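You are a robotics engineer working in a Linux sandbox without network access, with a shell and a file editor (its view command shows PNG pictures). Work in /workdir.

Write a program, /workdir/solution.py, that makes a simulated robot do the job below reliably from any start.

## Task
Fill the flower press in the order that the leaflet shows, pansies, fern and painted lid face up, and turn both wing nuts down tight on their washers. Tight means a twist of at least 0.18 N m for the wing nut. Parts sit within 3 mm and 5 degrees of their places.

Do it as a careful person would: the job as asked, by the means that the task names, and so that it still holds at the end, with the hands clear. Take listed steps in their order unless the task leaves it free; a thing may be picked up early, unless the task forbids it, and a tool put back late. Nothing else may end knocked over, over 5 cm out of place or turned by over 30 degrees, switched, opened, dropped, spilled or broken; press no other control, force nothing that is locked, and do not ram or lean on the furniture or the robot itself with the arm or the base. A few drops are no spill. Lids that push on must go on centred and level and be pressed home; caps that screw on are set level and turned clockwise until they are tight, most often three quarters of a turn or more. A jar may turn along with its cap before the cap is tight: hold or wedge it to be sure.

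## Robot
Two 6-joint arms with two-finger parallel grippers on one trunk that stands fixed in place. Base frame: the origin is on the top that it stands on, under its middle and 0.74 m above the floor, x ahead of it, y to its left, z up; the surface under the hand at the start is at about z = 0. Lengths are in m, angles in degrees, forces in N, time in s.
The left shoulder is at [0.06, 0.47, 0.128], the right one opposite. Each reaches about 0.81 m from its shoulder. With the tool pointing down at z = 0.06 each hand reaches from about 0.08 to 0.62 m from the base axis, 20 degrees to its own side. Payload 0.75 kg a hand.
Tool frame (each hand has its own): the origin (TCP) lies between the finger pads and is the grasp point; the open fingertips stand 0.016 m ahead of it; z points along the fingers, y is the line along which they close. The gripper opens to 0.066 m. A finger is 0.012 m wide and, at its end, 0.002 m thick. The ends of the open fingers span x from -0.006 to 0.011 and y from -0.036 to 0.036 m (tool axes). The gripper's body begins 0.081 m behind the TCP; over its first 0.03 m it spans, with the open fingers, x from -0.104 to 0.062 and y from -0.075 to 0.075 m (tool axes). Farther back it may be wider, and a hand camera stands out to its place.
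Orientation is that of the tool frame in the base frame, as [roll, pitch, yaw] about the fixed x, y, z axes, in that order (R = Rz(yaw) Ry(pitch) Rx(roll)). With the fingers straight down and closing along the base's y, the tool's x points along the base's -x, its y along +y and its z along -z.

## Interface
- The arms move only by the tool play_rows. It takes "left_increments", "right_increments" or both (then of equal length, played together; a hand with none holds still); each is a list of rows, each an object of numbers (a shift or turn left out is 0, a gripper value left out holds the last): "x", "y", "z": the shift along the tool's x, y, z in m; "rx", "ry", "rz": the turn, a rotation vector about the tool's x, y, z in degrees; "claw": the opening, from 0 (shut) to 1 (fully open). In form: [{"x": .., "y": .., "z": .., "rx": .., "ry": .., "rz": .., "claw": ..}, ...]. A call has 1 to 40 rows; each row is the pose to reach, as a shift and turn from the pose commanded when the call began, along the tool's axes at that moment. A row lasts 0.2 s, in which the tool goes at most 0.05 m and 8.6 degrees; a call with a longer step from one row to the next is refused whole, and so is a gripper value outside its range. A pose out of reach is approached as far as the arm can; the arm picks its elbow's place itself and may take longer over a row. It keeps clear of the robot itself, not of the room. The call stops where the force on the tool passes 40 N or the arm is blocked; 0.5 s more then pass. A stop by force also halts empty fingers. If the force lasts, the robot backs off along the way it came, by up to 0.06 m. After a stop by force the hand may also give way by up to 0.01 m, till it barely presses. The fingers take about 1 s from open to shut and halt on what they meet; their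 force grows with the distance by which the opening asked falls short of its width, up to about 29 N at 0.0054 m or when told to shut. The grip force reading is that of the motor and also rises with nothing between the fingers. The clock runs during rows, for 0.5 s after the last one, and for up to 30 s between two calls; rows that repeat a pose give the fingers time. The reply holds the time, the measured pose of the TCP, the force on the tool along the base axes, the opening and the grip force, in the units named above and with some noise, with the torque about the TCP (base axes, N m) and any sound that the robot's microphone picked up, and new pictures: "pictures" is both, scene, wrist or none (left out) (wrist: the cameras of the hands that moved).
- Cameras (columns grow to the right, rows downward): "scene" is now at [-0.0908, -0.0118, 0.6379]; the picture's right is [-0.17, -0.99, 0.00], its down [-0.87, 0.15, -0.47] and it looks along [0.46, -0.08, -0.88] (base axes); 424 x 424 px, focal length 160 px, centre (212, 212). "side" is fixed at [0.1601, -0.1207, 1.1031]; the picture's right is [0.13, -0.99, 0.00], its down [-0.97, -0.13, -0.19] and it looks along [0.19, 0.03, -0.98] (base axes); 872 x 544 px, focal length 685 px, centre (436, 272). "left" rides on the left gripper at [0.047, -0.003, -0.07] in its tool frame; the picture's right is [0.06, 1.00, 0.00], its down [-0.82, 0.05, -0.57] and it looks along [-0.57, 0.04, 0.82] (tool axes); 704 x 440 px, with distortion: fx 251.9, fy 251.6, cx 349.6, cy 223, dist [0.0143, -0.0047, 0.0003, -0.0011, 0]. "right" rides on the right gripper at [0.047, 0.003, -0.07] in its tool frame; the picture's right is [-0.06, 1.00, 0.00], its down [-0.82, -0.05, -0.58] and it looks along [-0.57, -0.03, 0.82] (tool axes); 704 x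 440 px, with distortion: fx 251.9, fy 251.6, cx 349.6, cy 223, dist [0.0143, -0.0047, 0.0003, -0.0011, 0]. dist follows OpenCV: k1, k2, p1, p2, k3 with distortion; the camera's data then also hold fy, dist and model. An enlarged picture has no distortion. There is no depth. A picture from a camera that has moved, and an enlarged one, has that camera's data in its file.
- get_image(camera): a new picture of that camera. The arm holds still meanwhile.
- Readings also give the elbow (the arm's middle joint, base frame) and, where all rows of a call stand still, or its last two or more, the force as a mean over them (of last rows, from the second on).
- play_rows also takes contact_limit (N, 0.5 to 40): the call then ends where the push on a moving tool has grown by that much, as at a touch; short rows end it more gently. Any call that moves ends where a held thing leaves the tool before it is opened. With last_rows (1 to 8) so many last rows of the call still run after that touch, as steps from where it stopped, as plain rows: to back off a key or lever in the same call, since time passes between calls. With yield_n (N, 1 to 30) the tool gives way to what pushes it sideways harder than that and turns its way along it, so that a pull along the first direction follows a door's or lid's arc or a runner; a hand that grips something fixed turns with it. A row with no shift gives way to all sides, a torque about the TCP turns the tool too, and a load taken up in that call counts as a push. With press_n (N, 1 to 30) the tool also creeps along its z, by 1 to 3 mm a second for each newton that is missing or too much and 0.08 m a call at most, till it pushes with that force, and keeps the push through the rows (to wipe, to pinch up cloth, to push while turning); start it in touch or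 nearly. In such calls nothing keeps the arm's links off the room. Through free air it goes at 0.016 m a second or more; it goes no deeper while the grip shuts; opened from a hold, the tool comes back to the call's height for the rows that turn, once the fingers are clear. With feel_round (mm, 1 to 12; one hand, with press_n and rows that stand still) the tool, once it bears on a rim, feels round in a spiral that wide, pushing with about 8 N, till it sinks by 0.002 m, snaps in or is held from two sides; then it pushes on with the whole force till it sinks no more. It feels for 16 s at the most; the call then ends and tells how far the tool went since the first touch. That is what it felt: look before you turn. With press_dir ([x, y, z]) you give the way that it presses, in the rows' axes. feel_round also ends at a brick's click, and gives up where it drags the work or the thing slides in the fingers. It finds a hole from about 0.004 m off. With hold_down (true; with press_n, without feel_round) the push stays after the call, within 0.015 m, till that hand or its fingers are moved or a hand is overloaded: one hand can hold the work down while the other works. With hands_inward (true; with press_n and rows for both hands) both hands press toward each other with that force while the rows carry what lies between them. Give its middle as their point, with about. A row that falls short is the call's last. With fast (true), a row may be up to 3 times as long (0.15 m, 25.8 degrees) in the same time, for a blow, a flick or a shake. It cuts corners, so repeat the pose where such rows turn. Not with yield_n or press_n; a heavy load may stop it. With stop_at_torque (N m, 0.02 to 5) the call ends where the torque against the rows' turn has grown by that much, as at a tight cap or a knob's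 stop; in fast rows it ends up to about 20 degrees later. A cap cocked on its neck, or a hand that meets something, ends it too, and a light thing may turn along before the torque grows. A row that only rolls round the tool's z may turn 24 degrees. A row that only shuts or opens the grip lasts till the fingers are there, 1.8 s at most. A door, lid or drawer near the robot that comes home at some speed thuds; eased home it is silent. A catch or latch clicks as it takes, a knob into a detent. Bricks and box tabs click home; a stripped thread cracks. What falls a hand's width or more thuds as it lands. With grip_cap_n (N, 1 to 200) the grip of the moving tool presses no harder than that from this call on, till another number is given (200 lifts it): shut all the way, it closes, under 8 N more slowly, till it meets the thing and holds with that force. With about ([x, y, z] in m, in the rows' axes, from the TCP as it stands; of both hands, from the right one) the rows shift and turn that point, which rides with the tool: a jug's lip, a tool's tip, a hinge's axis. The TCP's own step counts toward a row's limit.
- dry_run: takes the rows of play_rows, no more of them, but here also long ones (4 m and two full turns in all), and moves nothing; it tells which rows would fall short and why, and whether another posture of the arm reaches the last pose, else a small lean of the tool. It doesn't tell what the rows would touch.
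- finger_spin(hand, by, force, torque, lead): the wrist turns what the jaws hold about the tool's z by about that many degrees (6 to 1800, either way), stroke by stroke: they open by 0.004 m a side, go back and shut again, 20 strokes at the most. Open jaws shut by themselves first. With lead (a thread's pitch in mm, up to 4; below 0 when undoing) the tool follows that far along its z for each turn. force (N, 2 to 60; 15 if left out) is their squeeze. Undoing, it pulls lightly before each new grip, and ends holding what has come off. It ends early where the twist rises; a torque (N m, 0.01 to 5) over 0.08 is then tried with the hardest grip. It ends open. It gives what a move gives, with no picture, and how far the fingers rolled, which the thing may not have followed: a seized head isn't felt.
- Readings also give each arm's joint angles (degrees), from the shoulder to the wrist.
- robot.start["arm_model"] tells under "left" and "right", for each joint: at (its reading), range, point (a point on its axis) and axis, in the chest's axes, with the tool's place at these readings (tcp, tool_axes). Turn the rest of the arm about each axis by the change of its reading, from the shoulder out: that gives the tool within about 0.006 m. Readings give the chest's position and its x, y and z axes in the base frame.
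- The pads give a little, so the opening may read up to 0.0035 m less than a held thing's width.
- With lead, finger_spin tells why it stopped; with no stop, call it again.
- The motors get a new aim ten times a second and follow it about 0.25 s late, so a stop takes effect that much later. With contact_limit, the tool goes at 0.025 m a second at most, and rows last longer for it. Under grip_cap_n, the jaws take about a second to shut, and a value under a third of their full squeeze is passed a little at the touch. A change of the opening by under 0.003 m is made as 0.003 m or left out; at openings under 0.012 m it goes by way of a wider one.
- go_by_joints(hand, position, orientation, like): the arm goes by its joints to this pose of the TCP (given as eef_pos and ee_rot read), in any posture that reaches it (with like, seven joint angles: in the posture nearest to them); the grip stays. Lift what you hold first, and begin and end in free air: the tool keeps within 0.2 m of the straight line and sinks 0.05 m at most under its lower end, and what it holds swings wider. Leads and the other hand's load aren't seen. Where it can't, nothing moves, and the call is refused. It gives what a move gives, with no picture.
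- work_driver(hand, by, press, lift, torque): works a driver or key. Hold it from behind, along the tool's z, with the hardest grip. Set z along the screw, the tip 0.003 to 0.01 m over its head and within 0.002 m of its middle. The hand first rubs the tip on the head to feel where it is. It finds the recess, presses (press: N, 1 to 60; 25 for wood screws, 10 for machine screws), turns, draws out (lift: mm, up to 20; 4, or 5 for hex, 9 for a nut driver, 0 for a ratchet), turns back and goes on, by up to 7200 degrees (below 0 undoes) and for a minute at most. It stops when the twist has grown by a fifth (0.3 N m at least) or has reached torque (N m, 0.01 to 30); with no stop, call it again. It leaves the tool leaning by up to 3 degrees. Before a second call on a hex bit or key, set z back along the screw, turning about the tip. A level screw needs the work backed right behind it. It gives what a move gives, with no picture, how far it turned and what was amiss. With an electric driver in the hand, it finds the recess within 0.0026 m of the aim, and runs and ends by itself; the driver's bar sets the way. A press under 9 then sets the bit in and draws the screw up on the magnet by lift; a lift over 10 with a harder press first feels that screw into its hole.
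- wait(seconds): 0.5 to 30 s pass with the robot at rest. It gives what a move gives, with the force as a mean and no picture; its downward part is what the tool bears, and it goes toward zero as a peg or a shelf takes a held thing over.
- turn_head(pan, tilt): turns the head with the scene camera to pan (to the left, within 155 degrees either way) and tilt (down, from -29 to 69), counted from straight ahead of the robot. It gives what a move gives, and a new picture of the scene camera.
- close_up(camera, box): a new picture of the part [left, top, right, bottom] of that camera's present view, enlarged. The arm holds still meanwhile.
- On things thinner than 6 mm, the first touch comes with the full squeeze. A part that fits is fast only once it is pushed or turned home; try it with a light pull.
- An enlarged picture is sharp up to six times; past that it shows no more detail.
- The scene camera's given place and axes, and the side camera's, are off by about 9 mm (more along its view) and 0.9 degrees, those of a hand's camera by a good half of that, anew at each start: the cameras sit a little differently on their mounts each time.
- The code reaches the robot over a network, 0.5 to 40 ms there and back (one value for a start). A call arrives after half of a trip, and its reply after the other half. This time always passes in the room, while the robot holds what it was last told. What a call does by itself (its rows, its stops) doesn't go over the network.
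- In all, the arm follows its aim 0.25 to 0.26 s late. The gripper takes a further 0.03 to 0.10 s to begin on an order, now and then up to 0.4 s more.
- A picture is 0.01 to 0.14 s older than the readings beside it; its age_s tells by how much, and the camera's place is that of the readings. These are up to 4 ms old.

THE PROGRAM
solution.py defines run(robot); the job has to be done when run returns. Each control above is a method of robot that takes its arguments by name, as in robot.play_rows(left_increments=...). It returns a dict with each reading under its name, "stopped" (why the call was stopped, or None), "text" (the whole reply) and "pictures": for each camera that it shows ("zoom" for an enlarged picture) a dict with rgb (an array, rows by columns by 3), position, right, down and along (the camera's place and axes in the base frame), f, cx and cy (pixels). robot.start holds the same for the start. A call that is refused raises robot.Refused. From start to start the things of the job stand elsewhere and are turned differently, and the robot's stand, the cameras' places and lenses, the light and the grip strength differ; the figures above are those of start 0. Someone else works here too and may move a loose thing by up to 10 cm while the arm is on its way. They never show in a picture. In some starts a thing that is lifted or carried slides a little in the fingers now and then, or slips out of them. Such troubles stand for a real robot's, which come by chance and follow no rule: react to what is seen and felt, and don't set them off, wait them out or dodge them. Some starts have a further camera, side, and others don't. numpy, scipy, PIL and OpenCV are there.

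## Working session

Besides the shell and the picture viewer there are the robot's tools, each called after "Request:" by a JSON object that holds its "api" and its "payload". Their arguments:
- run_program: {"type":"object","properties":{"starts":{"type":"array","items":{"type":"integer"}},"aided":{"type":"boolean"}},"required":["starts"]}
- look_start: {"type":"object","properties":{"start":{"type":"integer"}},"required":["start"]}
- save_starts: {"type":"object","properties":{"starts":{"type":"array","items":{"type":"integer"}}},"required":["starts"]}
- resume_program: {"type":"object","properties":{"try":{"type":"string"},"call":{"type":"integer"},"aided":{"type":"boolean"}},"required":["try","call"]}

Start 0 reads:
time_s: 0.0
left_eef_pos: [0.29, 0.0251, 0.2602]
left_ee_rot: [178.5, -0.7, 180.0]
left_wrist_force: [-0.7, -0.9, 0.4]
left_ft_torque: [0.29, 0.17, -0.04]
left_finger_gap: 0.0659
left_grip_force: 0.0
left_joint angles: [62.7, 45.5, 0.0, 11.4, 0.0, 124.9, 62.6]
left_elbow: [0.177, 0.2429, 0.296]
right_eef_pos: [0.3103, -0.2809, 0.3146]
right_ee_rot: [-179.6, -0.4, -179.8]
right_wrist_force: [0.0, 0.0, 0.8]
right_ft_torque: [0.02, -0.04, -0.01]
right_finger_gap: 0.0659
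right_grip_force: 0.0
right_joint angles: [37.1, -6.2, 0.0, 80.4, -0.1, 106.4, 36.9]
right_elbow: [0.0821, -0.4541, 0.433]
chest position: [-0.0, -0.0, 0.128]
chest axes: [[1.0, 0.0004, 0.0], [-0.0004, 1.0, 0.0], [0.0, 0.0, 1.0]]
head pan, tilt: [-9.7, 62.1]
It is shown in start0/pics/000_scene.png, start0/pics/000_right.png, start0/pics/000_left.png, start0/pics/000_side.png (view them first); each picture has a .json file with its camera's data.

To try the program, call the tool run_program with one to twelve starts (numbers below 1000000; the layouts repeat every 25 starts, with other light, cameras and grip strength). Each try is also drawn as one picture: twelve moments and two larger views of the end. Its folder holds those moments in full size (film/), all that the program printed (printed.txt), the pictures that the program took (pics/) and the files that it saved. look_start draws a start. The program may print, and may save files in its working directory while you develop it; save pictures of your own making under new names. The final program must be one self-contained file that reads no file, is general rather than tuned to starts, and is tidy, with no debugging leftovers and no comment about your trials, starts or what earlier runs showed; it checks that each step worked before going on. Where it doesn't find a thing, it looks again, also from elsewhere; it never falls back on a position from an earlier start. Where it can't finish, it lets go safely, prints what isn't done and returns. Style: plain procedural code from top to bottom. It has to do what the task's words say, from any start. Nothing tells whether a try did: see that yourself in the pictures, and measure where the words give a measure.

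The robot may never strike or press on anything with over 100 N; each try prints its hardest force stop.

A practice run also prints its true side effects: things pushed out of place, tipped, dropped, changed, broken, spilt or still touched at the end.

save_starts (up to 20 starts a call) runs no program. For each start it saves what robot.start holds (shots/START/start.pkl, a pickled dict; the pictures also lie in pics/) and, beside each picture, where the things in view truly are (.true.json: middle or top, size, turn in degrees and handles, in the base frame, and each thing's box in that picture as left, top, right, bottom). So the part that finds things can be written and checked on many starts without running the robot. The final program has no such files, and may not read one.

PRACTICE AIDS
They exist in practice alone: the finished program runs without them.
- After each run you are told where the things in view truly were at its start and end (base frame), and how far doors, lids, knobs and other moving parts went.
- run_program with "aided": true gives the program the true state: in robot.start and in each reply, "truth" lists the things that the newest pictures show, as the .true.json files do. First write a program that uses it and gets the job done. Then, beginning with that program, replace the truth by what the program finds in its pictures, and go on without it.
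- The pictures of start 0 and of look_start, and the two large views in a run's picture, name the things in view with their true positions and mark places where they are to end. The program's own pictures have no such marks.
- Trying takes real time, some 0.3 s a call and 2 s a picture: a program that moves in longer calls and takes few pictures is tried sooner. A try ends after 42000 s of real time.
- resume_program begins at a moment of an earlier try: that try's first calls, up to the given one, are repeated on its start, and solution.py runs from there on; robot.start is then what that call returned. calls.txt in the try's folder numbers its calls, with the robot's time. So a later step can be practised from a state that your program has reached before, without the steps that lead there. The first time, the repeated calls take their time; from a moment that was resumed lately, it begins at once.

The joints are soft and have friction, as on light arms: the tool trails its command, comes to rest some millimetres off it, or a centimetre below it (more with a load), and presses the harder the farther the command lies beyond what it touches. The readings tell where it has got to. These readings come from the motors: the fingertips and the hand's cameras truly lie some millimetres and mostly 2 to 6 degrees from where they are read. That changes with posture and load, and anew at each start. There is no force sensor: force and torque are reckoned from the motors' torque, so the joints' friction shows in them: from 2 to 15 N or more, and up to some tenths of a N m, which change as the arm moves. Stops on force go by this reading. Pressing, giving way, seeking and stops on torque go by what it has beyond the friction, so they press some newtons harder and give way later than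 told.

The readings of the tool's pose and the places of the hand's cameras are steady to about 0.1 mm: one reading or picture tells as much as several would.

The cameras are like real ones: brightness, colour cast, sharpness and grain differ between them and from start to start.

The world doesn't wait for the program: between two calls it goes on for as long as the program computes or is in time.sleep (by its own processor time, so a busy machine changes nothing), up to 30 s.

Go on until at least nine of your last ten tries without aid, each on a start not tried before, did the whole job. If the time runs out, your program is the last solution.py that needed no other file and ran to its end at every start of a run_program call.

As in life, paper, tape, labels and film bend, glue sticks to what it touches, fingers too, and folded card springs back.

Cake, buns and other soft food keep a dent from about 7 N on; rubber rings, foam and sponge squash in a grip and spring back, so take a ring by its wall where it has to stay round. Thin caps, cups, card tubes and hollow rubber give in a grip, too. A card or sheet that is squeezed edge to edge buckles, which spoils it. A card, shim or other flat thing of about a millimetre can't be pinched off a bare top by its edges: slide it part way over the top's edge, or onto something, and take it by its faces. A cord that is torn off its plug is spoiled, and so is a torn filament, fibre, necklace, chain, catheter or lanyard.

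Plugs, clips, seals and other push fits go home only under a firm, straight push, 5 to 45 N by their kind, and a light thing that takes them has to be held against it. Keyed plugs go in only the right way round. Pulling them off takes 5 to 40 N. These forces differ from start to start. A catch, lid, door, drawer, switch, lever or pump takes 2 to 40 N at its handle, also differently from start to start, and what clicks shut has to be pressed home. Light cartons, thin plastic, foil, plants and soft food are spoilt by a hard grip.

```bash
cd /workdir && ls -laR . | head -50 && for f in start0/pics/*.json; do echo $f; cat $f; echo; done; nproc; free -g; python3 -c "import cv2, numpy, scipy; print(cv2.__version__, numpy.__version__, scipy.__version__)"
```

```text
.:
total 16
drwxr-xr-x  4 agent agent 4096 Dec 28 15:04 .
drwxr-xr-x 22 root  root  4096 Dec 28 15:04 ..
drwxr-xr-x  2 agent agent 4096 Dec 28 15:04 pics
drwxr-xr-x  3 agent agent 4096 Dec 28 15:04 start0

./pics:
total 8
drwxr-xr-x 2 agent agent 4096 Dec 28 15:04 .
drwxr-xr-x 4 agent agent 4096 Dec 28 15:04 ..

./start0:
total 12
drwxr-xr-x 3 agent agent 4096 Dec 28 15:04 .
drwxr-xr-x 4 agent agent 4096 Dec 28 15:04 ..
drwxr-xr-x 2 agent agent 4096 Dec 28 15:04 pics

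./start0/pics:
total 1776
drwxr-xr-x 2 agent agent   4096 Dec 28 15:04 .
drwxr-xr-x 3 agent agent   4096 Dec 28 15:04 ..
-rw-r--r-- 1 agent agent    276 Jan  1  1970 000_left.json
-rw-r--r-- 1 agent agent 392742 Jan  1  1970 000_left.png
-rw-r--r-- 1 agent agent    279 Jan  1  1970 000_right.json
-rw-r--r-- 1 agent agent 432653 Jan  1  1970 000_right.png
-rw-r--r-- 1 agent agent    200 Jan  1  1970 000_scene.json
-rw-r--r-- 1 agent agent 355856 Jan  1  1970 000_scene.png
-rw-r--r-- 1 agent agent    199 Jan  1  1970 000_side.json
-rw-r--r-- 1 agent agent 609626 Jan  1  1970 000_side.png
start0/pics/000_left.json
{"position": [0.2438, 0.0191, 0.3297], "right": [-0.0593, 0.9978, 0.0265], "down": [0.8238, 0.0339, 0.5659], "along": [0.5638, 0.0554, -0.824], "f": 251.9, "cx": 349.6, "cy": 223.0, "fy": 251.6, "dist": [0.0143, -0.0047, 0.0003, -0.0011, 0], "model": "radial", "age_s": 0.018}
start0/pics/000_right.json
{"position": [0.2617, -0.2776, 0.3849], "right": [0.0566, 0.9984, -0.0086], "down": [0.8201, -0.0416, 0.5707], "along": [0.5694, -0.0394, -0.8212], "f": 251.9, "cx": 349.6, "cy": 223.0, "fy": 251.6, "dist": [0.0143, -0.0047, 0.0003, -0.0011, 0], "model": "radial", "age_s": 0.02}
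start0/pics/000_scene.json
{"position": [-0.0908, -0.0118, 0.6379], "right": [-0.1681, -0.9858, 0.0], "down": [-0.8711, 0.1486, -0.4682], "along": [0.4615, -0.0787, -0.8836], "f": 160.3, "cx": 212.0, "cy": 212.0, "age_s": 0.02}
start0/pics/000_side.json
{"position": [0.1601, -0.1207, 1.1031], "right": [0.1326, -0.9912, 0.0], "down": [-0.9727, -0.1302, -0.1919], "along": [0.1902, 0.0254, -0.9814], "f": 684.6, "cx": 436.0, "cy": 272.0, "age_s": 0.041}
2
               total        used        free      shared  buff/cache   available
Mem:               3           0           3           0           0           3
Swap:              0           0           0
4.12.0 2.3.5 1.16.1
```

View /workdir/start0/pics/000_scene.png

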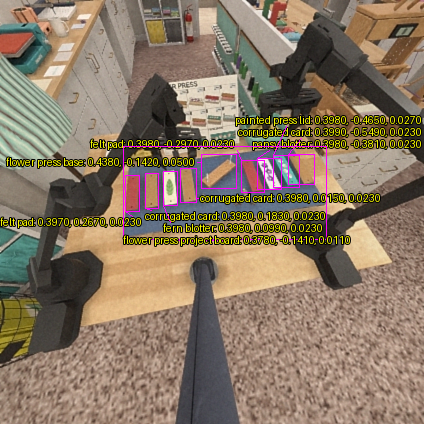

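View /workdir/start0/pics/000_side.png

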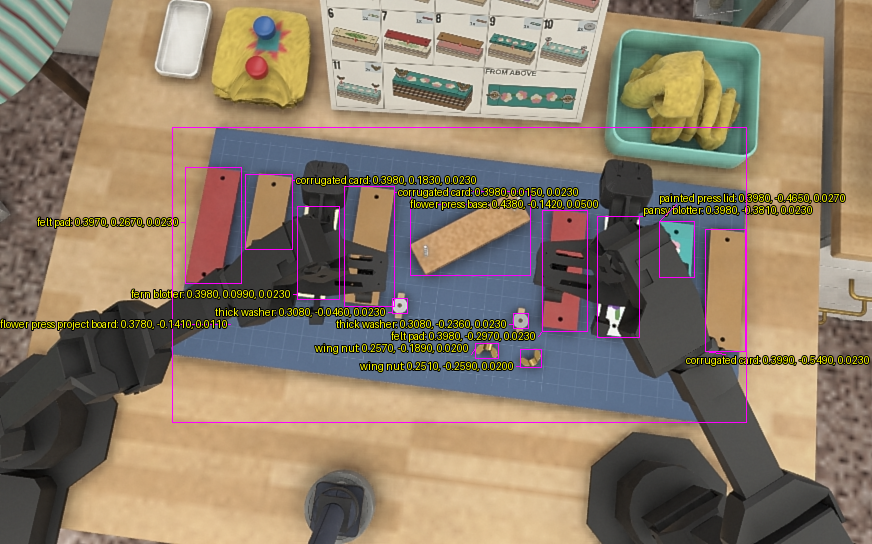

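View /workdir/start0/pics/000_left.png

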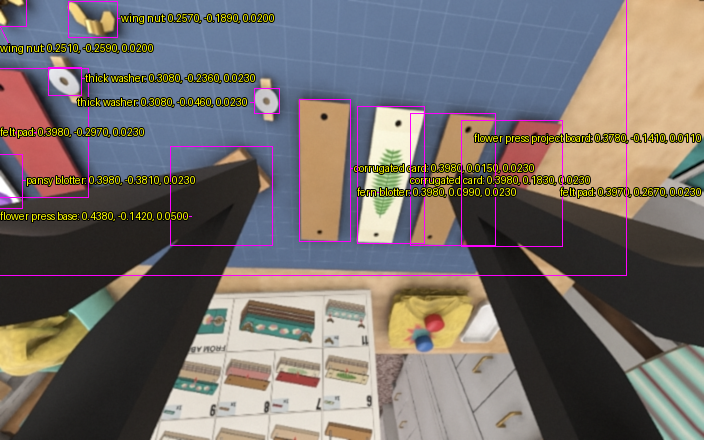

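View /workdir/start0/pics/000_right.png

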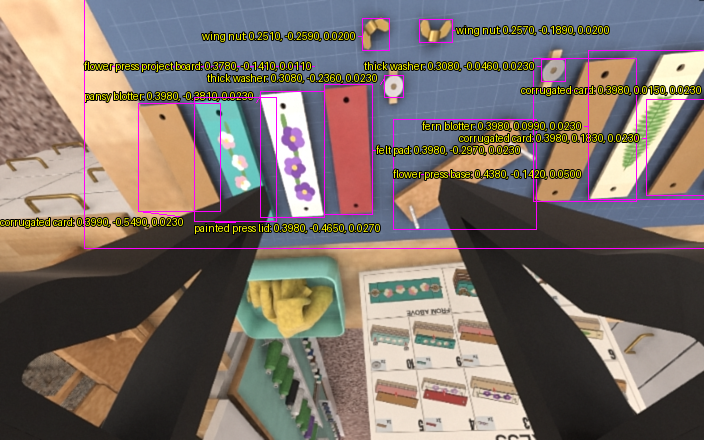

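Request:
{"api": "save_starts", "payload": {"starts": [0,1,2,3,4,5,6,7,8,9,10,11,12,13,14,15,16,17,18,19]}}

```text
shots/0: start.pkl, pics/000_scene.true.json, pics/000_right.true.json, pics/000_left.true.json, pics/000_side.true.json
shots/1: start.pkl, pics/000_scene.true.json, pics/000_right.true.json, pics/000_left.true.json, pics/000_side.true.json
shots/2: start.pkl, pics/000_scene.true.json, pics/000_right.true.json, pics/000_left.true.json, pics/000_side.true.json
shots/3: start.pkl, pics/000_scene.true.json, pics/000_right.true.json, pics/000_left.true.json, pics/000_side.true.json
shots/4: start.pkl, pics/000_scene.true.json, pics/000_right.true.json, pics/000_left.true.json, pics/000_side.true.json
shots/5: start.pkl, pics/000_scene.true.json, pics/000_right.true.json, pics/000_left.true.json, pics/000_side.true.json
shots/6: start.pkl, pics/000_scene.true.json, pics/000_right.true.json, pics/000_left.true.json, pics/000_side.true.json
shots/7: start.pkl, pics/000_scene.true.json, pics/000_right.true.json, pics/000_left.true.json, pics/000_side.true.json
shots/8: start.pkl, pics/000_scene.true.json, pics/000_right.true.json, pics/000_left.true.json, pics/000_side.true.json
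shots/9: start.pkl, pics/000_scene.true.json, pics/000_right.true.json, pics/000_left.true.json, pics/000_side.true.json
shots/10: start.pkl, pics/000_scene.true.json, pics/000_right.true.json, pics/000_left.true.json, pics/000_side.true.json
shots/11: start.pkl, pics/000_scene.true.json, pics/000_right.true.json, pics/000_left.true.json, pics/000_side.true.json
shots/12: start.pkl, pics/000_scene.true.json, pics/000_right.true.json, pics/000_left.true.json, pics/000_side.true.json
shots/13: start.pkl, pics/000_scene.true.json, pics/000_right.true.json, pics/000_left.true.json, pics/000_side.true.json
shots/14: start.pkl, pics/000_scene.true.json, pics/000_right.true.json, pics/000_left.true.json, pics/000_side.true.json
shots/15: start.pkl, pics/000_scene.true.json, pics/000_right.true.json, pics/000_left.true.json, pics/000_side.true.json
shots/16: start.pkl, pics/000_scene.true.json, pics/000_right.true.json, pics/000_left.true.json, pics/000_side.true.json
shots/17: start.pkl, pics/000_scene.true.json, pics/000_right.true.json, pics/000_left.true.json, pics/000_side.true.json
shots/18: start.pkl, pics/000_scene.true.json, pics/000_right.true.json, pics/000_left.true.json, pics/000_side.true.json
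shots/19: start.pkl, pics/000_scene.true.json, pics/000_right.true.json, pics/000_left.true.json, pics/000_side.true.json
```

```bash
cd /workdir && ls -R shots | head -40
```

```text
shots:
0
1
10
11
12
13
14
15
16
17
18
19
2
3
4
5
6
7
8
9

shots/0:
pics
start.pkl

shots/0/pics:
000_left.json
000_left.png
000_left.true.json
000_right.json
000_right.png
000_right.true.json
000_scene.json
000_scene.png
000_scene.true.json
000_side.json
000_side.png
000_side.true.json
```

```bash
cd /workdir && cat shots/0/pics/000_side.true.json; echo; python3 -c "
import pickle
s=pickle.load(open('shots/0/start.pkl','rb'))
for k,v in s.items():
    if k=='pictures':
        for c,p in v.items(): print(c,{a:(b if a!='rgb' else b.shape) for a,b in p.items()})
    else: print(k,':',v)
"
```

```text
{"time_s": 0.0, "things": [{"name": "flower press base", "centre": [0.438, -0.142, 0.05], "size": [0.19, 0.054, 0.074], "yaw": 125.0, "tilt": 0, "foot_top_z": [0.013, 0.087], "box": [410, 191, 530, 275]}, {"name": "corrugated card", "centre": [0.398, 0.015, 0.023], "size": [0.19, 0.054, 0.004], "yaw": -180.0, "tilt": 0, "foot_top_z": [0.021, 0.025], "box": [344, 186, 394, 306]}, {"name": "pansy blotter", "centre": [0.398, -0.381, 0.023], "size": [0.19, 0.054, 0.004], "yaw": -180.0, "tilt": 0, "foot_top_z": [0.021, 0.025], "box": [597, 216, 639, 337]}, {"name": "felt pad", "centre": [0.398, -0.297, 0.023], "size": [0.19, 0.054, 0.004], "yaw": -180.0, "tilt": 0, "foot_top_z": [0.021, 0.025], "box": [542, 210, 587, 331]}, {"name": "corrugated card", "centre": [0.398, 0.183, 0.023], "size": [0.19, 0.054, 0.004], "yaw": -180.0, "tilt": 0, "foot_top_z": [0.021, 0.025], "box": [245, 174, 292, 249]}, {"name": "fern blotter", "centre": [0.398, 0.099, 0.023], "size": [0.19, 0.054, 0.004], "yaw": -180.0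, "tilt": 0, "foot_top_z": [0.021, 0.025], "box": [297, 206, 339, 299]}, {"name": "felt pad", "centre": [0.397, 0.267, 0.023], "size": [0.19, 0.054, 0.004], "yaw": -180.0, "tilt": 0, "foot_top_z": [0.021, 0.025], "box": [185, 167, 241, 283]}, {"name": "corrugated card", "centre": [0.399, -0.549, 0.023], "size": [0.19, 0.054, 0.004], "yaw": -180.0, "tilt": 0, "foot_top_z": [0.021, 0.025], "box": [705, 229, 745, 351]}, {"name": "painted press lid", "centre": [0.398, -0.465, 0.027], "size": [0.19, 0.054, 0.012], "yaw": -180.0, "tilt": 0, "foot_top_z": [0.021, 0.033], "box": [659, 221, 694, 277]}, {"name": "thick washer", "centre": [0.308, -0.046, 0.023], "size": [0.024, 0.024, 0.003], "yaw": 90.0, "tilt": 0, "foot_top_z": [0.021, 0.024], "box": [392, 298, 407, 313]}, {"name": "thick washer", "centre": [0.308, -0.236, 0.023], "size": [0.024, 0.024, 0.003], "yaw": 90.0, "tilt": 0, "foot_top_z": [0.021, 0.024], "box": [513, 313, 528, 328]}, {"name": "wing nut", "centre": [0.257, -0.189, 0.02], "size": [0.036, 0.014, 0.02], "yaw": -97.0, "tilt": 90, "foot_top_z": [0.013, 0.027], "box": [475, 343, 498, 358]}, {"name": "wing nut", "centre": [0.251, -0.259, 0.02], "size": [0.036, 0.014, 0.02], "yaw": 125.0, "tilt": 90, "foot_top_z": [0.013, 0.027], "box": [520, 349, 541, 367]}, {"name": "flower press project board", "centre": [0.378, -0.141, 0.011], "size": [0.88, 0.38, 0.021], "yaw": -90.0, "tilt": 0, "foot_top_z": [0.0, 0.021], "box": [172, 127, 746, 422]}]}
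stopped : None
text : time_s: 0.0
left_eef_pos: [0.29, 0.0251, 0.2602]
left_ee_rot: [178.5, -0.7, 180.0]
left_wrist_force: [-0.7, -0.9, 0.4]
left_ft_torque: [0.29, 0.17, -0.04]
left_finger_gap: 0.0659
left_grip_force: 0.0
left_joint angles: [62.7, 45.5, 0.0, 11.4, 0.0, 124.9, 62.6]
left_elbow: [0.177, 0.2429, 0.296]
right_eef_pos: [0.3103, -0.2809, 0.3146]
right_ee_rot: [-179.6, -0.4, -179.8]
right_wrist_force: [0.0, 0.0, 0.8]
right_ft_torque: [0.02, -0.04, -0.01]
right_finger_gap: 0.0659
right_grip_force: 0.0
right_joint angles: [37.1, -6.2, 0.0, 80.4, -0.1, 106.4, 36.9]
right_elbow: [0.0821, -0.4541, 0.433]
chest position: [-0.0, -0.0, 0.128]
chest axes: [[1.0, 0.0004, 0.0], [-0.0004, 1.0, 0.0], [0.0, 0.0, 1.0]]
head pan, tilt: [-9.7, 62.1]
time_s : 0.0
left_eef_pos : [0.29, 0.0251, 0.2602]
left_ee_rot : [178.5, -0.7, 180.0]
left_wrist_force : [-0.7, -0.9, 0.4]
left_ft_torque : [0.29, 0.17, -0.04]
left_finger_gap : 0.0659
left_grip_force : 0.0
left_joint angles : [62.7, 45.5, 0.0, 11.4, 0.0, 124.9, 62.6]
left_elbow : [0.177, 0.2429, 0.296]
right_eef_pos : [0.3103, -0.2809, 0.3146]
right_ee_rot : [-179.6, -0.4, -179.8]
right_wrist_force : [0.0, 0.0, 0.8]
right_ft_torque : [0.02, -0.04, -0.01]
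right_finger_gap : 0.0659
right_grip_force : 0.0
right_joint angles : [37.1, -6.2, 0.0, 80.4, -0.1, 106.4, 36.9]
right_elbow : [0.0821, -0.4541, 0.433]
chest position : [-0.0, -0.0, 0.128]
chest axes : [[1.0, 0.0004, 0.0], [-0.0004, 1.0, 0.0], [0.0, 0.0, 1.0]]
head pan, tilt : [-9.7, 62.1]
scene {'position': array([-0.0908, -0.0118,  0.6379]), 'right': array([-0.1681, -0.9858,  0.    ]), 'down': array([-0.8711,  0.1486, -0.4682]), 'along': array([ 0.4615, -0.0787, -0.8836]), 'f': 160.3, 'cx': 212.0, 'cy': 212.0, 'age_s': 0.02, 'rgb': (424, 424, 3)}
right {'position': array([ 0.2617, -0.2776,  0.3849]), 'right': array([ 0.0566,  0.9984, -0.0086]), 'down': array([ 0.8201, -0.0416,  0.5707]), 'along': array([ 0.5694, -0.0394, -0.8212]), 'f': 251.9, 'cx': 349.6, 'cy': 223.0, 'fy': 251.6, 'dist': array([ 0.0143, -0.0047,  0.0003, -0.0011,  0.    ]), 'model': 'radial', 'age_s': 0.02, 'rgb': (440, 704, 3)}
left {'position': array([0.2438, 0.0191, 0.3297]), 'right': array([-0.0593,  0.9978,  0.0265]), 'down': array([0.8238, 0.0339, 0.5659]), 'along': array([ 0.5638,  0.0554, -0.824 ]), 'f': 251.9, 'cx': 349.6, 'cy': 223.0, 'fy': 251.6, 'dist': array([ 0.0143, -0.0047,  0.0003, -0.0011,  0.    ]), 'model': 'radial', 'age_s': 0.018, 'rgb': (440, 704, 3)}
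side {'position': array([ 0.1601, -0.1207,  1.1031]), 'right': array([ 0.1326, -0.9912,  0.    ]), 'down': array([-0.9727, -0.1302, -0.1919]), 'along': array([ 0.1902,  0.0254, -0.9814]), 'f': 684.6, 'cx': 436.0, 'cy': 272.0, 'age_s': 0.041, 'rgb': (544, 872, 3)}
arm_model : {'left': {'at': [62.68, 45.5, 0.0, 11.35, -0.02, 124.88, 62.59], 'range': [[-175.0, 175.0], [-104.0, 70.0], [0.0, 0.0], [2.0, 178.0], [-175.0, 175.0], [-105.0, 126.0], [-175.0, 175.0]], 'point': [[0.06, 0.47, -0.048], [0.06, 0.47, 0.0], [0.06, 0.47, 0.0], [0.1774, 0.2428, 0.1679], [0.2542, 0.0941, 0.2772], [0.2926, 0.0197, 0.3319], [0.2912, 0.0225, 0.2272]], 'axis': [[0.0, 0.0, -1.0], [0.8885, 0.459, 0.0], [0.0, 0.0, 0.0], [0.8885, 0.459, 0.0], [-0.3843, 0.7438, -0.5469], [0.8884, 0.4591, 0.0003], [0.0136, -0.027, 0.9995]], 'slides': [False, False, False, False, False, False, False], 'tcp': [0.29, 0.0251, 0.1323], 'tool_axes': [[-0.9999, 0.0003, 0.0128], [0.0007, 0.9996, 0.027], [-0.0128, 0.027, -0.9996]]}, 'right': {'at': [37.13, -6.2, 0.0, 80.39, -0.07, 106.37, 36.89], 'range': [[-175.0, 175.0], [-104.0, 70.0], [0.0, 0.0], [2.0, 178.0], [-175.0, 175.0], [-105.0, 126.0], [-175.0, 175.0]], 'point': [[0.06, -0.47, -0.048], [0.06, -0.47, 0.0], [0.06, -0.47, 0.0], [0.0814, -0.4538, 0.3047], [0.2348, -0.3376, 0.3592], [0.3115, -0.2796, 0.3864], [0.3108, -0.2803, 0.2817]], 'axis': [[0.0, 0.0, 1.0], [-0.6037, 0.7972, 0.0], [0.0, 0.0, 0.0], [-0.6037, 0.7972, 0.0], [0.7671, 0.5808, 0.2724], [-0.6034, 0.7974, -0.0012], [-0.007, -0.0068, -1.0]], 'slides': [False, False, False, False, False, False, False], 'tcp': [0.3102, -0.2809, 0.1867], 'tool_axes': [[-1.0, -0.0031, 0.0062], [-0.0032, 1.0, -0.0068], [-0.0062, -0.0068, -1.0]]}}
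```

Request:
{"api": "save_starts", "payload": {"starts": [20,21,22,23,24]}}

```text
shots/20: start.pkl, pics/000_scene.true.json, pics/000_right.true.json, pics/000_left.true.json, pics/000_side.true.json
shots/21: start.pkl, pics/000_scene.true.json, pics/000_right.true.json, pics/000_left.true.json, pics/000_side.true.json
shots/22: start.pkl, pics/000_scene.true.json, pics/000_right.true.json, pics/000_left.true.json, pics/000_side.true.json
shots/23: start.pkl, pics/000_scene.true.json, pics/000_right.true.json, pics/000_left.true.json, pics/000_side.true.json
shots/24: start.pkl, pics/000_scene.true.json, pics/000_right.true.json, pics/000_left.true.json, pics/000_side.true.json
```

```bash
cd /workdir && mkdir -p dev && cat > dev/summ.py <<'E'
import pickle,json,glob
for s in range(25):
    st=pickle.load(open(f'shots/{s}/start.pkl','rb'))
    things={}
    for f in sorted(glob.glob(f'shots/{s}/pics/*.true.json')):
        for t in json.load(open(f))['things']:
            things[(t['name'],tuple(t['centre']))]=t
    print('==',s,list(st['pictures']),'L',st['left_eef_pos'],st['left_ee_rot'],'R',st['right_eef_pos'],st['right_ee_rot'],st['head pan, tilt'],st['chest position'], st['arm_model']['left']['point'][0])
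    o=[]
    for k,t in sorted(things.items(),key=lambda kv:-kv[1]['centre'][1]):
        o.append(f"{t['name'].replace('flower press ','')[:7]} {t['centre']} y{t['yaw']:.0f}"+(f" t{t['tilt']}" if t['tilt'] else '')+ (f" {t['size']}" if 'base' in t['name'] or 'board' in t['name'] else ''))
    print('; '.join(o))
E
python3 dev/summ.py
```

```text
== 0 ['scene', 'right', 'left', 'side'] L [0.29, 0.0251, 0.2602] [178.5, -0.7, 180.0] R [0.3103, -0.2809, 0.3146] [-179.6, -0.4, -179.8] [-9.7, 62.1] [-0.0, -0.0, 0.128] [0.06, 0.47, -0.048]
felt pa [0.397, 0.267, 0.023] y-180; corruga [0.398, 0.183, 0.023] y-180; fern bl [0.398, 0.099, 0.023] y-180; corruga [0.398, 0.015, 0.023] y-180; thick w [0.308, -0.046, 0.023] y90; project [0.378, -0.141, 0.011] y-90 [0.88, 0.38, 0.021]; base [0.438, -0.142, 0.05] y125 [0.19, 0.054, 0.074]; wing nu [0.257, -0.189, 0.02] y-97 t90; thick w [0.308, -0.236, 0.023] y90; wing nu [0.251, -0.259, 0.02] y125 t90; felt pa [0.398, -0.297, 0.023] y-180; pansy b [0.398, -0.381, 0.023] y-180; painted [0.398, -0.465, 0.027] y-180; corruga [0.399, -0.549, 0.023] y-180
== 1 ['scene', 'right', 'left', 'side'] L [0.271, 0.1036, 0.2812] [179.2, -0.3, -180.0] R [0.2683, -0.1099, 0.285] [-179.5, -0.3, -179.9] [-7.6, 51.3] [-0.0, -0.0001, 0.128] [0.06, 0.47, -0.048]
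felt pa [0.395, 0.318, 0.023] y-180; corruga [0.395, 0.234, 0.023] y-180; fern bl [0.395, 0.15, 0.023] y-180; corruga [0.395, 0.066, 0.023] y-180; thick w [0.305, 0.005, 0.023] y90; wing nu [0.246, -0.011, 0.02] y86 t90; base [0.471, -0.064, 0.05] y-35 [0.19, 0.054, 0.074]; project [0.375, -0.09, 0.011] y-90 [0.88, 0.38, 0.021]; thick w [0.305, -0.185, 0.023] y90; felt pa [0.395, -0.246, 0.023] y-180; wing nu [0.235, -0.296, 0.02] y-39 t90; pansy b [0.395, -0.33, 0.023] y-180; painted [0.395, -0.414, 0.027] y-180; corruga [0.395, -0.498, 0.023] y-180
== 2 ['scene', 'right', 'left', 'side'] L [0.3314, 0.1266, 0.2561] [179.4, -0.4, -180.0] R [0.3199, -0.152, 0.2302] [-179.5, -0.5, -179.9] [-9.3, 55.5] [0.0, 0.0, 0.1279] [0.06, 0.47, -0.048]
felt pa [0.377, 0.313, 0.023] y180; red clo [0.663, 0.238, 0.05] y90; corruga [0.377, 0.229, 0.023] y180; fern bl [0.377, 0.145, 0.023] y180; corruga [0.377, 0.061, 0.023] y180; thick w [0.287, 0.0, 0.023] y90; base [0.449, -0.039, 0.05] y-166 [0.19, 0.054, 0.074]; wing nu [0.265, -0.087, 0.02] y-151 t90; leaflet [0.69, -0.091, 0.133] y-95; project [0.357, -0.095, 0.011] y-90 [0.88, 0.38, 0.021]; thick w [0.287, -0.19, 0.023] y90; wing nu [0.224, -0.244, 0.02] y71 t90; felt pa [0.376, -0.251, 0.023] y180; pansy b [0.376, -0.335, 0.023] y180; painted [0.376, -0.419, 0.027] y180; corruga [0.376, -0.503, 0.023] y180
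== 3 ['scene', 'right', 'left', 'side'] L [0.3225, 0.1474, 0.2598] [179.5, -0.4, -180.0] R [0.3264, -0.1373, 0.2689] [-179.4, -0.5, -180.0] [-8.9, 59.4] [-0.0001, -0.0, 0.1283] [0.06, 0.47, -0.048]
felt pa [0.397, 0.317, 0.023] y-180; red clo [0.663, 0.238, 0.05] y90; corruga [0.397, 0.233, 0.023] y-180; wing nu [0.253, 0.196, 0.02] y13 t90; fern bl [0.397, 0.149, 0.023] y-180; corruga [0.397, 0.065, 0.023] y-180; wing nu [0.215, 0.007, 0.02] y-131 t90; thick w [0.307, 0.004, 0.023] y90; base [0.456, -0.03, 0.05] y15 [0.19, 0.054, 0.074]; project [0.377, -0.091, 0.011] y-90 [0.88, 0.38, 0.021]; leaflet [0.727, -0.108, 0.133] y-90; thick w [0.308, -0.186, 0.023] y90; felt pa [0.398, -0.247, 0.023] y-180; pansy b [0.398, -0.331, 0.023] y-180; painted [0.398, -0.415, 0.027] y-180; corruga [0.398, -0.499, 0.023] y-180
== 4 ['scene', 'right', 'left', 'side'] L [0.3378, 0.1076, 0.2295] [179.4, -0.4, 179.9] R [0.3593, -0.214, 0.2305] [-179.5, -0.4, -179.9] [-9.7, 61.7] [-0.0, -0.0001, 0.1281] [0.06, 0.47, -0.048]
felt pa [0.37, 0.292, 0.023] y-179; red clo [0.663, 0.238, 0.05] y90; corruga [0.371, 0.208, 0.023] y-179; fern bl [0.372, 0.124, 0.023] y-179; corruga [0.373, 0.04, 0.023] y-179; wing nu [0.206, 0.017, 0.02] y20 t90; thick w [0.284, -0.022, 0.023] y91; leaflet [0.675, -0.099, 0.133] y-92; base [0.435, -0.114, 0.05] y-56 [0.19, 0.054, 0.074]; wing nu [0.195, -0.116, 0.02] y2 t90; project [0.355, -0.116, 0.011] y-89 [0.88, 0.38, 0.021]; thick w [0.287, -0.212, 0.023] y91; felt pa [0.377, -0.272, 0.023] y-179; pansy b [0.378, -0.356, 0.023] y-179; painted [0.38, -0.44, 0.027] y-179; corruga [0.381, -0.524, 0.023] y-179
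== 5 ['scene', 'right', 'left', 'side'] L [0.3388, 0.1048, 0.2294] [179.4, -0.4, -180.0] R [0.3202, -0.152, 0.2643] [-179.6, -0.4, -179.8] [-9.3, 44.1] [-0.0001, -0.0, 0.128] [0.06, 0.47, -0.048]
felt pa [0.392, 0.313, 0.023] y179; red clo [0.663, 0.238, 0.05] y90; corruga [0.391, 0.229, 0.023] y179; fern bl [0.39, 0.145, 0.023] y179; corruga [0.389, 0.061, 0.023] y179; thick w [0.298, 0.001, 0.023] y89; wing nu [0.216, -0.03, 0.02] y40 t90; base [0.469, -0.065, 0.05] y-28 [0.19, 0.054, 0.074]; leaflet [0.696, -0.084, 0.133] y-87; project [0.366, -0.095, 0.011] y-91 [0.88, 0.38, 0.021]; wing nu [0.199, -0.18, 0.02] y-83 t90; thick w [0.295, -0.189, 0.023] y89; felt pa [0.384, -0.251, 0.023] y179; pansy b [0.383, -0.335, 0.023] y179; painted [0.382, -0.419, 0.027] y179; corruga [0.38, -0.503, 0.023] y179
== 6 ['scene', 'right', 'left', 'side'] L [0.3521, 0.044, 0.2287] [179.4, -0.4, 180.0] R [0.2815, -0.2155, 0.3087] [-179.5, -0.4, -179.9] [-10.0, 58.7] [0.0, 0.0002, 0.1281] [0.06, 0.47, -0.048]
felt pa [0.371, 0.294, 0.023] y-179; red clo [0.663, 0.238, 0.05] y90; corruga [0.372, 0.21, 0.023] y-179; fern bl [0.373, 0.126, 0.023] y-179; corruga [0.374, 0.042, 0.023] y-179; thick w [0.284, -0.02, 0.023] y91; wing nu [0.215, -0.039, 0.02] y12 t90; leaflet [0.713, -0.096, 0.133] y-82; base [0.467, -0.101, 0.05] y118 [0.19, 0.054, 0.074]; project [0.355, -0.115, 0.011] y-89 [0.88, 0.38, 0.021]; thick w [0.286, -0.21, 0.023] y91; wing nu [0.189, -0.221, 0.02] y170 t90; felt pa [0.377, -0.27, 0.023] y-179; pansy b [0.377, -0.354, 0.023] y-179; painted [0.378, -0.438, 0.027] y-179; corruga [0.379, -0.522, 0.023] y-179
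== 7 ['scene', 'right', 'left', 'side'] L [0.3476, 0.071, 0.2289] [179.3, -0.4, 179.9] R [0.3034, -0.1824, 0.2924] [-179.6, -0.4, -179.9] [-12.9, 55.3] [0.0001, -0.0001, 0.1282] [0.06, 0.47, -0.048]
felt pa [0.398, 0.267, 0.023] y180; red clo [0.663, 0.238, 0.05] y90; corruga [0.397, 0.183, 0.023] y180; fern bl [0.397, 0.099, 0.023] y180; corruga [0.397, 0.015, 0.023] y180; wing nu [0.244, 0.002, 0.02] y86 t90; thick w [0.307, -0.046, 0.023] y90; leaflet [0.692, -0.096, 0.133] y-92; base [0.439, -0.106, 0.05] y139 [0.19, 0.054, 0.074]; project [0.377, -0.141, 0.011] y-90 [0.88, 0.38, 0.021]; wing nu [0.218, -0.146, 0.02] y-76 t90; thick w [0.306, -0.236, 0.023] y90; felt pa [0.396, -0.297, 0.023] y180; pansy b [0.396, -0.381, 0.023] y180; painted [0.396, -0.465, 0.027] y180; corruga [0.395, -0.549, 0.023] y180
== 8 ['scene', 'right', 'left', 'side'] L [0.3223, 0.1472, 0.2537] [179.4, -0.4, 179.9] R [0.3341, -0.1179, 0.2301] [-179.6, -0.3, -180.0] [0.1, 45.0] [0.0001, -0.0001, 0.128] [0.06, 0.47, -0.048]
felt pa [0.378, 0.393, 0.023] y-179; red clo [0.663, 0.338, 0.05] y90; corruga [0.379, 0.309, 0.023] y-179; fern bl [0.38, 0.225, 0.023] y-179; corruga [0.38, 0.141, 0.023] y-179; thick w [0.291, 0.079, 0.023] y91; leaflet [0.725, 0.007, 0.133] y-86; project [0.362, -0.015, 0.011] y-89 [0.88, 0.38, 0.021]; wing nu [0.256, -0.034, 0.02] y167 t90; base [0.469, -0.051, 0.05] y-172 [0.19, 0.054, 0.074]; thick w [0.293, -0.111, 0.023] y91; felt pa [0.383, -0.171, 0.023] y-179; pansy b [0.384, -0.255, 0.023] y-179; wing nu [0.222, -0.259, 0.02] y-5 t90; painted [0.385, -0.339, 0.027] y-179; corruga [0.385, -0.423, 0.023] y-179
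== 9 ['scene', 'right', 'left', 'side'] L [0.3444, 0.0842, 0.2287] [179.4, -0.5, 180.0] R [0.3573, -0.2174, 0.2303] [-179.6, -0.5, -179.9] [-5.5, 51.7] [-0.0, 0.0, 0.1283] [0.06, 0.47, -0.048]Traceback (most recent call last):
  File "/workdir/dev/summ.py", line 11, in <module>
    o.append(f"{t['name'].replace('flower press ','')[:7]} {t['centre']} y{t['yaw']:.0f}"+(f" t{t['tilt']}" if t['tilt'] else '')+ (f" {t['size']}" if 'base' in t['name'] or 'board' in t['name'] else ''))
                                                                           ~^^^^^^^
KeyError: 'yaw'
```

```bash
cd /workdir && cat > dev/summ.py <<'E'
import pickle,json,glob,numpy as np
names=set()
for s in range(25):
    st=pickle.load(open(f'shots/{s}/start.pkl','rb'))
    things={}
    for f in sorted(glob.glob(f'shots/{s}/pics/*.true.json')):
        for t in json.load(open(f))['things']:
            things[(t['name'],tuple(t.get('centre',t.get('top',[0,0,0]))))]=t
            names.add(t['name'])
    T=list(things.values())
    g=lambda n:[t for t in T if n in t['name']]
    b=g('project board')[0]
    order=''.join({'corr':'C','felt':'F','fern':'N','pans':'P','pain':'L'}[t['name'][:4]] for t in sorted([t for t in T if t['name'][:4] in('corr','felt','fern','pans','pain')],key=lambda t:-t['centre'][1]))
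    f=lambda t:f"{t['centre'][:2]} y{t['yaw']:.0f}"+(f" t{t['tilt']}" if t['tilt'] else '')
    print(s,'side' in st['pictures'],order,'board',f(b),'base',f(g('press base')[0]),'nuts',[f(t) for t in g('wing nut')],'leaf',[f(t) for t in g('leaflet')], st['arm_model']['left']['point'][0])
print(names)
print(g('leaflet'))
E
python3 dev/summ.py
```

```text
0 True FCNCFPLC board [0.378, -0.141] y-90 base [0.438, -0.142] y125 nuts ['[0.257, -0.189] y-97 t90', '[0.251, -0.259] y125 t90'] leaf [] [0.06, 0.47, -0.048]
1 True FCNCFPLC board [0.375, -0.09] y-90 base [0.471, -0.064] y-35 nuts ['[0.235, -0.296] y-39 t90', '[0.246, -0.011] y86 t90'] leaf [] [0.06, 0.47, -0.048]
2 True FCNCFPLC board [0.357, -0.095] y-90 base [0.449, -0.039] y-166 nuts ['[0.265, -0.087] y-151 t90', '[0.224, -0.244] y71 t90'] leaf ['[0.69, -0.091] y-95'] [0.06, 0.47, -0.048]
3 True FCNCFPLC board [0.377, -0.091] y-90 base [0.456, -0.03] y15 nuts ['[0.253, 0.196] y13 t90', '[0.215, 0.007] y-131 t90'] leaf ['[0.727, -0.108] y-90'] [0.06, 0.47, -0.048]
4 True FCNCFPLC board [0.355, -0.116] y-89 base [0.435, -0.114] y-56 nuts ['[0.195, -0.116] y2 t90', '[0.206, 0.017] y20 t90'] leaf ['[0.675, -0.099] y-92'] [0.06, 0.47, -0.048]
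5 True FCNCFPLC board [0.366, -0.095] y-91 base [0.469, -0.065] y-28 nuts ['[0.216, -0.03] y40 t90', '[0.199, -0.18] y-83 t90'] leaf ['[0.696, -0.084] y-87'] [0.06, 0.47, -0.048]
6 True FCNCFPLC board [0.355, -0.115] y-89 base [0.467, -0.101] y118 nuts ['[0.215, -0.039] y12 t90', '[0.189, -0.221] y170 t90'] leaf ['[0.713, -0.096] y-82'] [0.06, 0.47, -0.048]
7 True FCNCFPLC board [0.377, -0.141] y-90 base [0.439, -0.106] y139 nuts ['[0.218, -0.146] y-76 t90', '[0.244, 0.002] y86 t90'] leaf ['[0.692, -0.096] y-92'] [0.06, 0.47, -0.048]
8 True FCNCFPLC board [0.362, -0.015] y-89 base [0.469, -0.051] y-172 nuts ['[0.256, -0.034] y167 t90', '[0.222, -0.259] y-5 t90'] leaf ['[0.725, 0.007] y-86'] [0.06, 0.47, -0.048]
9 True FCNCFPLC board [0.372, -0.039] y-89 base [0.378, -0.039] y-161 nuts ['[0.224, -0.111] y38 t90', '[0.259, -0.371] y-57 t90'] leaf ['[0.716, 0.0] y-97'] [0.06, 0.47, -0.048]
10 True FCNCFPLC board [0.368, -0.111] y-90 base [0.451, -0.06] y-18 nuts ['[0.236, -0.198] y26 t90', '[0.249, 0.017] y-61 t90'] leaf ['[0.72, -0.108] y-83'] [0.06, 0.47, -0.048]
11 True FCNCFPLC board [0.375, -0.136] y-89 base [0.479, -0.112] y170 nuts ['[0.225, -0.173] y123 t90', '[0.219, -0.024] y102 t90'] leaf ['[0.709, -0.102] y-92'] [0.06, 0.47, -0.048]
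12 True FCNCFPLC board [0.368, -0.104] y-90 base [0.452, -0.107] y161 nuts ['[0.215, -0.29] y85 t90', '[0.241, -0.01] y-85 t90'] leaf ['[0.716, -0.11] y-88'] [0.06, 0.47, -0.048]
13 True FCNCFPLC board [0.336, -0.111] y-87 base [0.413, -0.117] y-73 nuts ['[0.211, -0.183] y24 t90', '[0.194, -0.243] y-39 t90'] leaf ['[0.714, -0.092] y-97'] [0.06, 0.47, -0.048]
14 True FCNCFPLC board [0.377, -0.1] y-89 base [0.407, -0.1] y91 nuts ['[0.24, -0.238] y-81 t90', '[0.278, -0.3] y-121 t90'] leaf ['[0.716, -0.111] y-93'] [0.06, 0.47, -0.048]
15 True FCNCFPLC board [0.38, -0.092] y-90 base [0.443, -0.094] y69 nuts ['[0.231, 0.077] y-77 t90', '[0.314, -0.032] y-18 t90'] leaf ['[0.702, -0.101] y-88'] [0.06, 0.47, -0.048]
16 True FCNCFPLC board [0.359, -0.148] y-88 base [0.438, -0.091] y-20 nuts ['[0.255, -0.269] y-121 t90', '[0.24, -0.002] y167 t90'] leaf ['[0.718, -0.095] y-82'] [0.06, 0.47, -0.048]
17 True FCNCFPLC board [0.352, -0.105] y-88 base [0.352, -0.083] y3 nuts ['[0.199, -0.09] y87 t90', '[0.21, 0.159] y160 t90'] leaf ['[0.703, -0.102] y-92'] [0.06, 0.47, -0.048]
18 True FCNCFPLC board [0.381, -0.146] y-90 base [0.462, -0.159] y105 nuts ['[0.285, -0.191] y51 t90', '[0.254, -0.114] y-29 t90'] leaf [] [0.06, 0.47, -0.048]
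19 True FCNCFPLC board [0.355, -0.026] y-89 base [0.449, -0.043] y-175 nuts ['[0.227, -0.058] y153 t90', '[0.221, -0.246] y29 t90'] leaf ['[0.729, -0.007] y-87'] [0.06, 0.47, -0.048]
20 True FCNCFPLC board [0.378, -0.13] y-90 base [0.446, -0.181] y-171 nuts ['[0.257, 0.122] y-137 t90', '[0.215, -0.235] y-2 t90'] leaf [] [0.06, 0.47, -0.048]
21 True FCNCFPLC board [0.367, -0.147] y-88 base [0.362, -0.132] y-163 nuts ['[0.227, -0.277] y-109 t90', '[0.237, -0.007] y128 t90'] leaf ['[0.715, -0.116] y-88'] [0.06, 0.47, -0.048]
22 True FCNCFPLC board [0.363, -0.112] y-90 base [0.442, -0.12] y-140 nuts ['[0.201, -0.186] y130 t90', '[0.234, -0.023] y-43 t90'] leaf [] [0.06, 0.47, -0.048]
23 True FCNCFPLC board [0.35, -0.044] y-87 base [0.439, -0.068] y-15 nuts ['[0.25, 0.007] y2 t90', '[0.236, -0.203] y16 t90'] leaf ['[0.699, 0.009] y-87'] [0.06, 0.47, -0.048]
24 True FCNCFPLC board [0.376, -0.094] y-91 base [0.481, -0.083] y24 nuts ['[0.26, -0.047] y-68 t90', '[0.249, -0.108] y105 t90'] leaf ['[0.738, -0.111] y-90'] [0.06, 0.47, -0.048]
{'yellow baby t-shirt', 'felt pad', 'shallow basket', 'flower press base', 'thick washer', 'fern blotter', 'wing nut', 'folded baby t-shirt', 'painted press lid', 'flower press project board', 'corrugated card', 'red cloth weight', 'pansy blotter', 'flower press leaflet'}
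[{'name': 'flower press leaflet', 'centre': [0.738, -0.111, 0.133], 'size': [0.42, 0.193, 0.265], 'yaw': -90.0, 'tilt': 0, 'foot_top_z': [0.0, 0.265], 'box': [479, 0, 792, 248]}]
```

View /workdir/shots/3/pics/000_side.png

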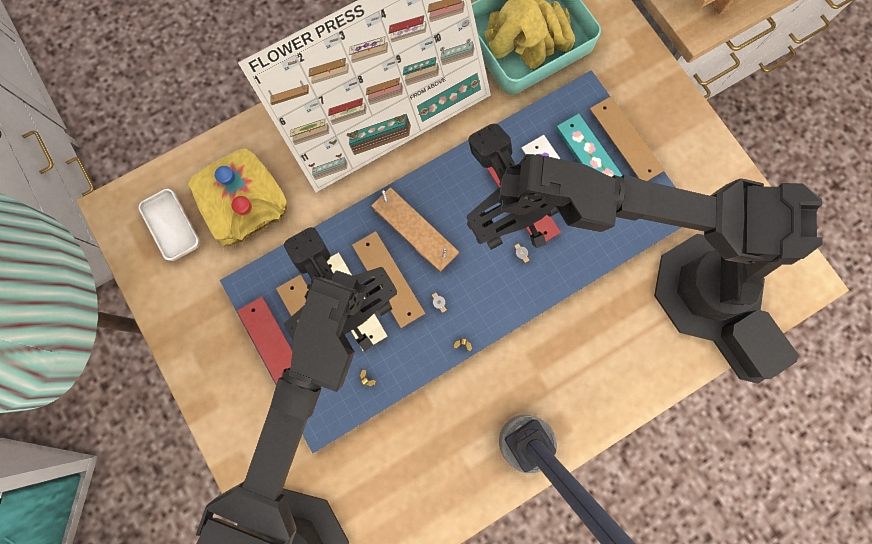

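Request:
{"api": "look_start", "payload": {"start": 9}}

```text
time_s: 0.0
left_eef_pos: [0.3444, 0.0842, 0.2287]
left_ee_rot: [179.4, -0.5, 180.0]
left_wrist_force: [-0.2, 0.2, -0.2]
left_ft_torque: [0.0, 0.01, -0.03]
left_finger_gap: 0.066
left_grip_force: 0.1
left_joint angles: [53.6, 26.7, 0.0, 51.9, 0.1, 102.2, 53.5]
left_elbow: [0.1721, 0.319, 0.3691]
right_eef_pos: [0.3573, -0.2174, 0.2303]
right_ee_rot: [-179.6, -0.5, -179.9]
right_wrist_force: [0.8, -0.3, 0.1]
right_ft_torque: [0.0, -0.01, 0.02]
right_finger_gap: 0.066
right_grip_force: 0.0
right_joint angles: [40.3, 6.3, 0.0, 81.7, 0.0, 92.6, 40.2]
right_elbow: [0.131, -0.4102, 0.42]
chest position: [-0.0, 0.0, 0.1283]
chest axes: [[1.0, 0.0004, 0.0], [-0.0004, 1.0, 0.0], [0.0, 0.0, 1.0]]
head pan, tilt: [-5.5, 51.7]
pictures: runs/003_start9/pics/000_scene.png, runs/003_start9/pics/000_right.png, runs/003_start9/pics/000_left.png, runs/003_start9/pics/000_side.png
```

```bash
cd /workdir && cat > dev/lib0.py <<'E'
import numpy as np, cv2, pickle, time
from scipy.spatial.transform import Rotation as Rot
S = {}
LOG = []
def keep(r, tag=''):
    S['r'] = r
    LOG.append((tag, r))
    return r
def dump():
    pickle.dump(LOG, open('log.pkl', 'wb'))
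def pose(h, r=None):
    r = r or S['r']
    return np.array(r[h + '_eef_pos'], float), Rot.from_euler('xyz', r[h + '_ee_rot'], degrees=True).as_matrix()
def down(yaw=0., pitch=0.):
    # yaw: direction in which the camera looks; pitch>0: fingers lean forward (along that direction)
    return (Rot.from_euler('z', yaw, degrees=True) * Rot.from_euler('y', 180 - pitch, degrees=True)).as_matrix()
def rows_to(h, p, R, step=0.03, astep=8., claw=None, hold=0):
    p0, R0 = pose(h)
    d = R0.T @ (np.array(p) - p0)
    rv = Rot.from_matrix(R0.T @ R).as_rotvec(degrees=True)
    n = int(max(1, np.ceil(np.linalg.norm(d) / step), np.ceil(np.linalg.norm(rv) / astep)))
    rows = []
    for i in list(range(1, n + 1)) + [n] * hold:
        a = i / n
        row = dict(zip(('x', 'y', 'z', 'rx', 'ry', 'rz'), map(float, np.r_[d * a, rv * a])))
        if claw is not None: row['claw'] = claw
        rows.append(row)
    return rows
def move(robot, h, p, R, tag='', step=0.03, claw=None, hold=0, **kw):
    r = keep(robot.play_rows(**{h + '_increments': rows_to(h, p, R, step=step, claw=claw, hold=hold)}, **kw), tag)
    p1, R1 = pose(h)
    print(tag, h, 't', r['time_s'], 'err', np.round((p1 - p) * 1000, 1), np.round(Rot.from_matrix(R1 @ R.T).as_rotvec(degrees=True), 1), 'F', r[h + '_wrist_force'], 'gap', r[h+'_finger_gap'], r[h+'_grip_force'], r['stopped'])
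    return r
def truth(r, name):
    t = r['truth']
    if isinstance(t, dict): t = t['things']
    return [x for x in t if name in x['name']]
E
cat > dev/e1.py <<'E'
def run(robot):
    keep(robot.start, 'start')
    print(type(robot.start['truth']), str(robot.start['truth'])[:1500])
    print([a for a in dir(robot) if not a.startswith('_')])
    st = robot.start
    base = np.array(truth(st, 'press base')[0]['centre'])
    nuts = [np.array(t['centre']) for t in truth(st, 'wing nut')]
    wash = [np.array(t['centre']) for t in truth(st, 'washer')]
    try:
        move(robot, 'left', [0.2, 0.3, 0.25], down(0), 'park', pictures='wrist')
        r = move(robot, 'right', [0.25, -0.45, 0.25], down(0), 'park', pictures='both')
        print(r['text'])
        keep(robot.turn_head(pan=-10, tilt=45), 'head')
        r = keep(robot.close_up(camera='scene', box=[162, 125, 262, 225]), 'leaf')
        print(r['text']); print({k: (v if k != 'rgb' else v.shape) for k, v in r['pictures']['zoom'].items()})
        keep(robot.close_up(camera='scene', box=[110, 160, 330, 320]), 'board')
        keep(robot.wait(seconds=0.5))
        n = nuts[0]
        move(robot, 'right', n + [0.03, 0, 0.12], down(0), 'nut', pictures='wrist')
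        move(robot, 'right', n + [0.03, 0, 0.035], down(0), 'nut', pictures='wrist')
        r = keep(robot.close_up(camera='right', box=[250, 0, 450, 200]), 'nutz')
        print({k: (v if k != 'rgb' else v.shape) for k, v in r['pictures']['zoom'].items()})
        keep(robot.wait(seconds=0.5))
        w = min(wash, key=lambda w: w[1])
        move(robot, 'right', w + [0.03, 0, 0.035], down(0), 'wash', pictures='wrist')
        keep(robot.close_up(camera='right', box=[250, 0, 450, 200]), 'washz')
        keep(robot.wait(seconds=0.5))
        move(robot, 'right', [0.36, -0.38, 0.12], down(0), 'layers', pictures='wrist')
        move(robot, 'right', [0.36, -0.38, 0.06], down(0), 'layers', pictures='wrist')
        move(robot, 'right', [0.36, -0.3, 0.14], down(35), 'up')
        move(robot, 'right', base + [-0.06, -0.04, 0.08], down(35), 'base', pictures='wrist')
        move(robot, 'right', base + [-0.0, -0.1, 0.05], down(35, 30), 'base', pictures='wrist')
        keep(robot.close_up(camera='right', box=[230, 80, 470, 320]), 'studz')
        keep(robot.wait(seconds=0.5))
        move(robot, 'right', base + [-0.0, -0.1, 0.15], down(20, 30), 'leaf', pictures='wrist', claw=0, hold=5)
    finally:
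        dump()
E
cat dev/lib0.py dev/e1.py > solution.py
```

```text
(no output)
```

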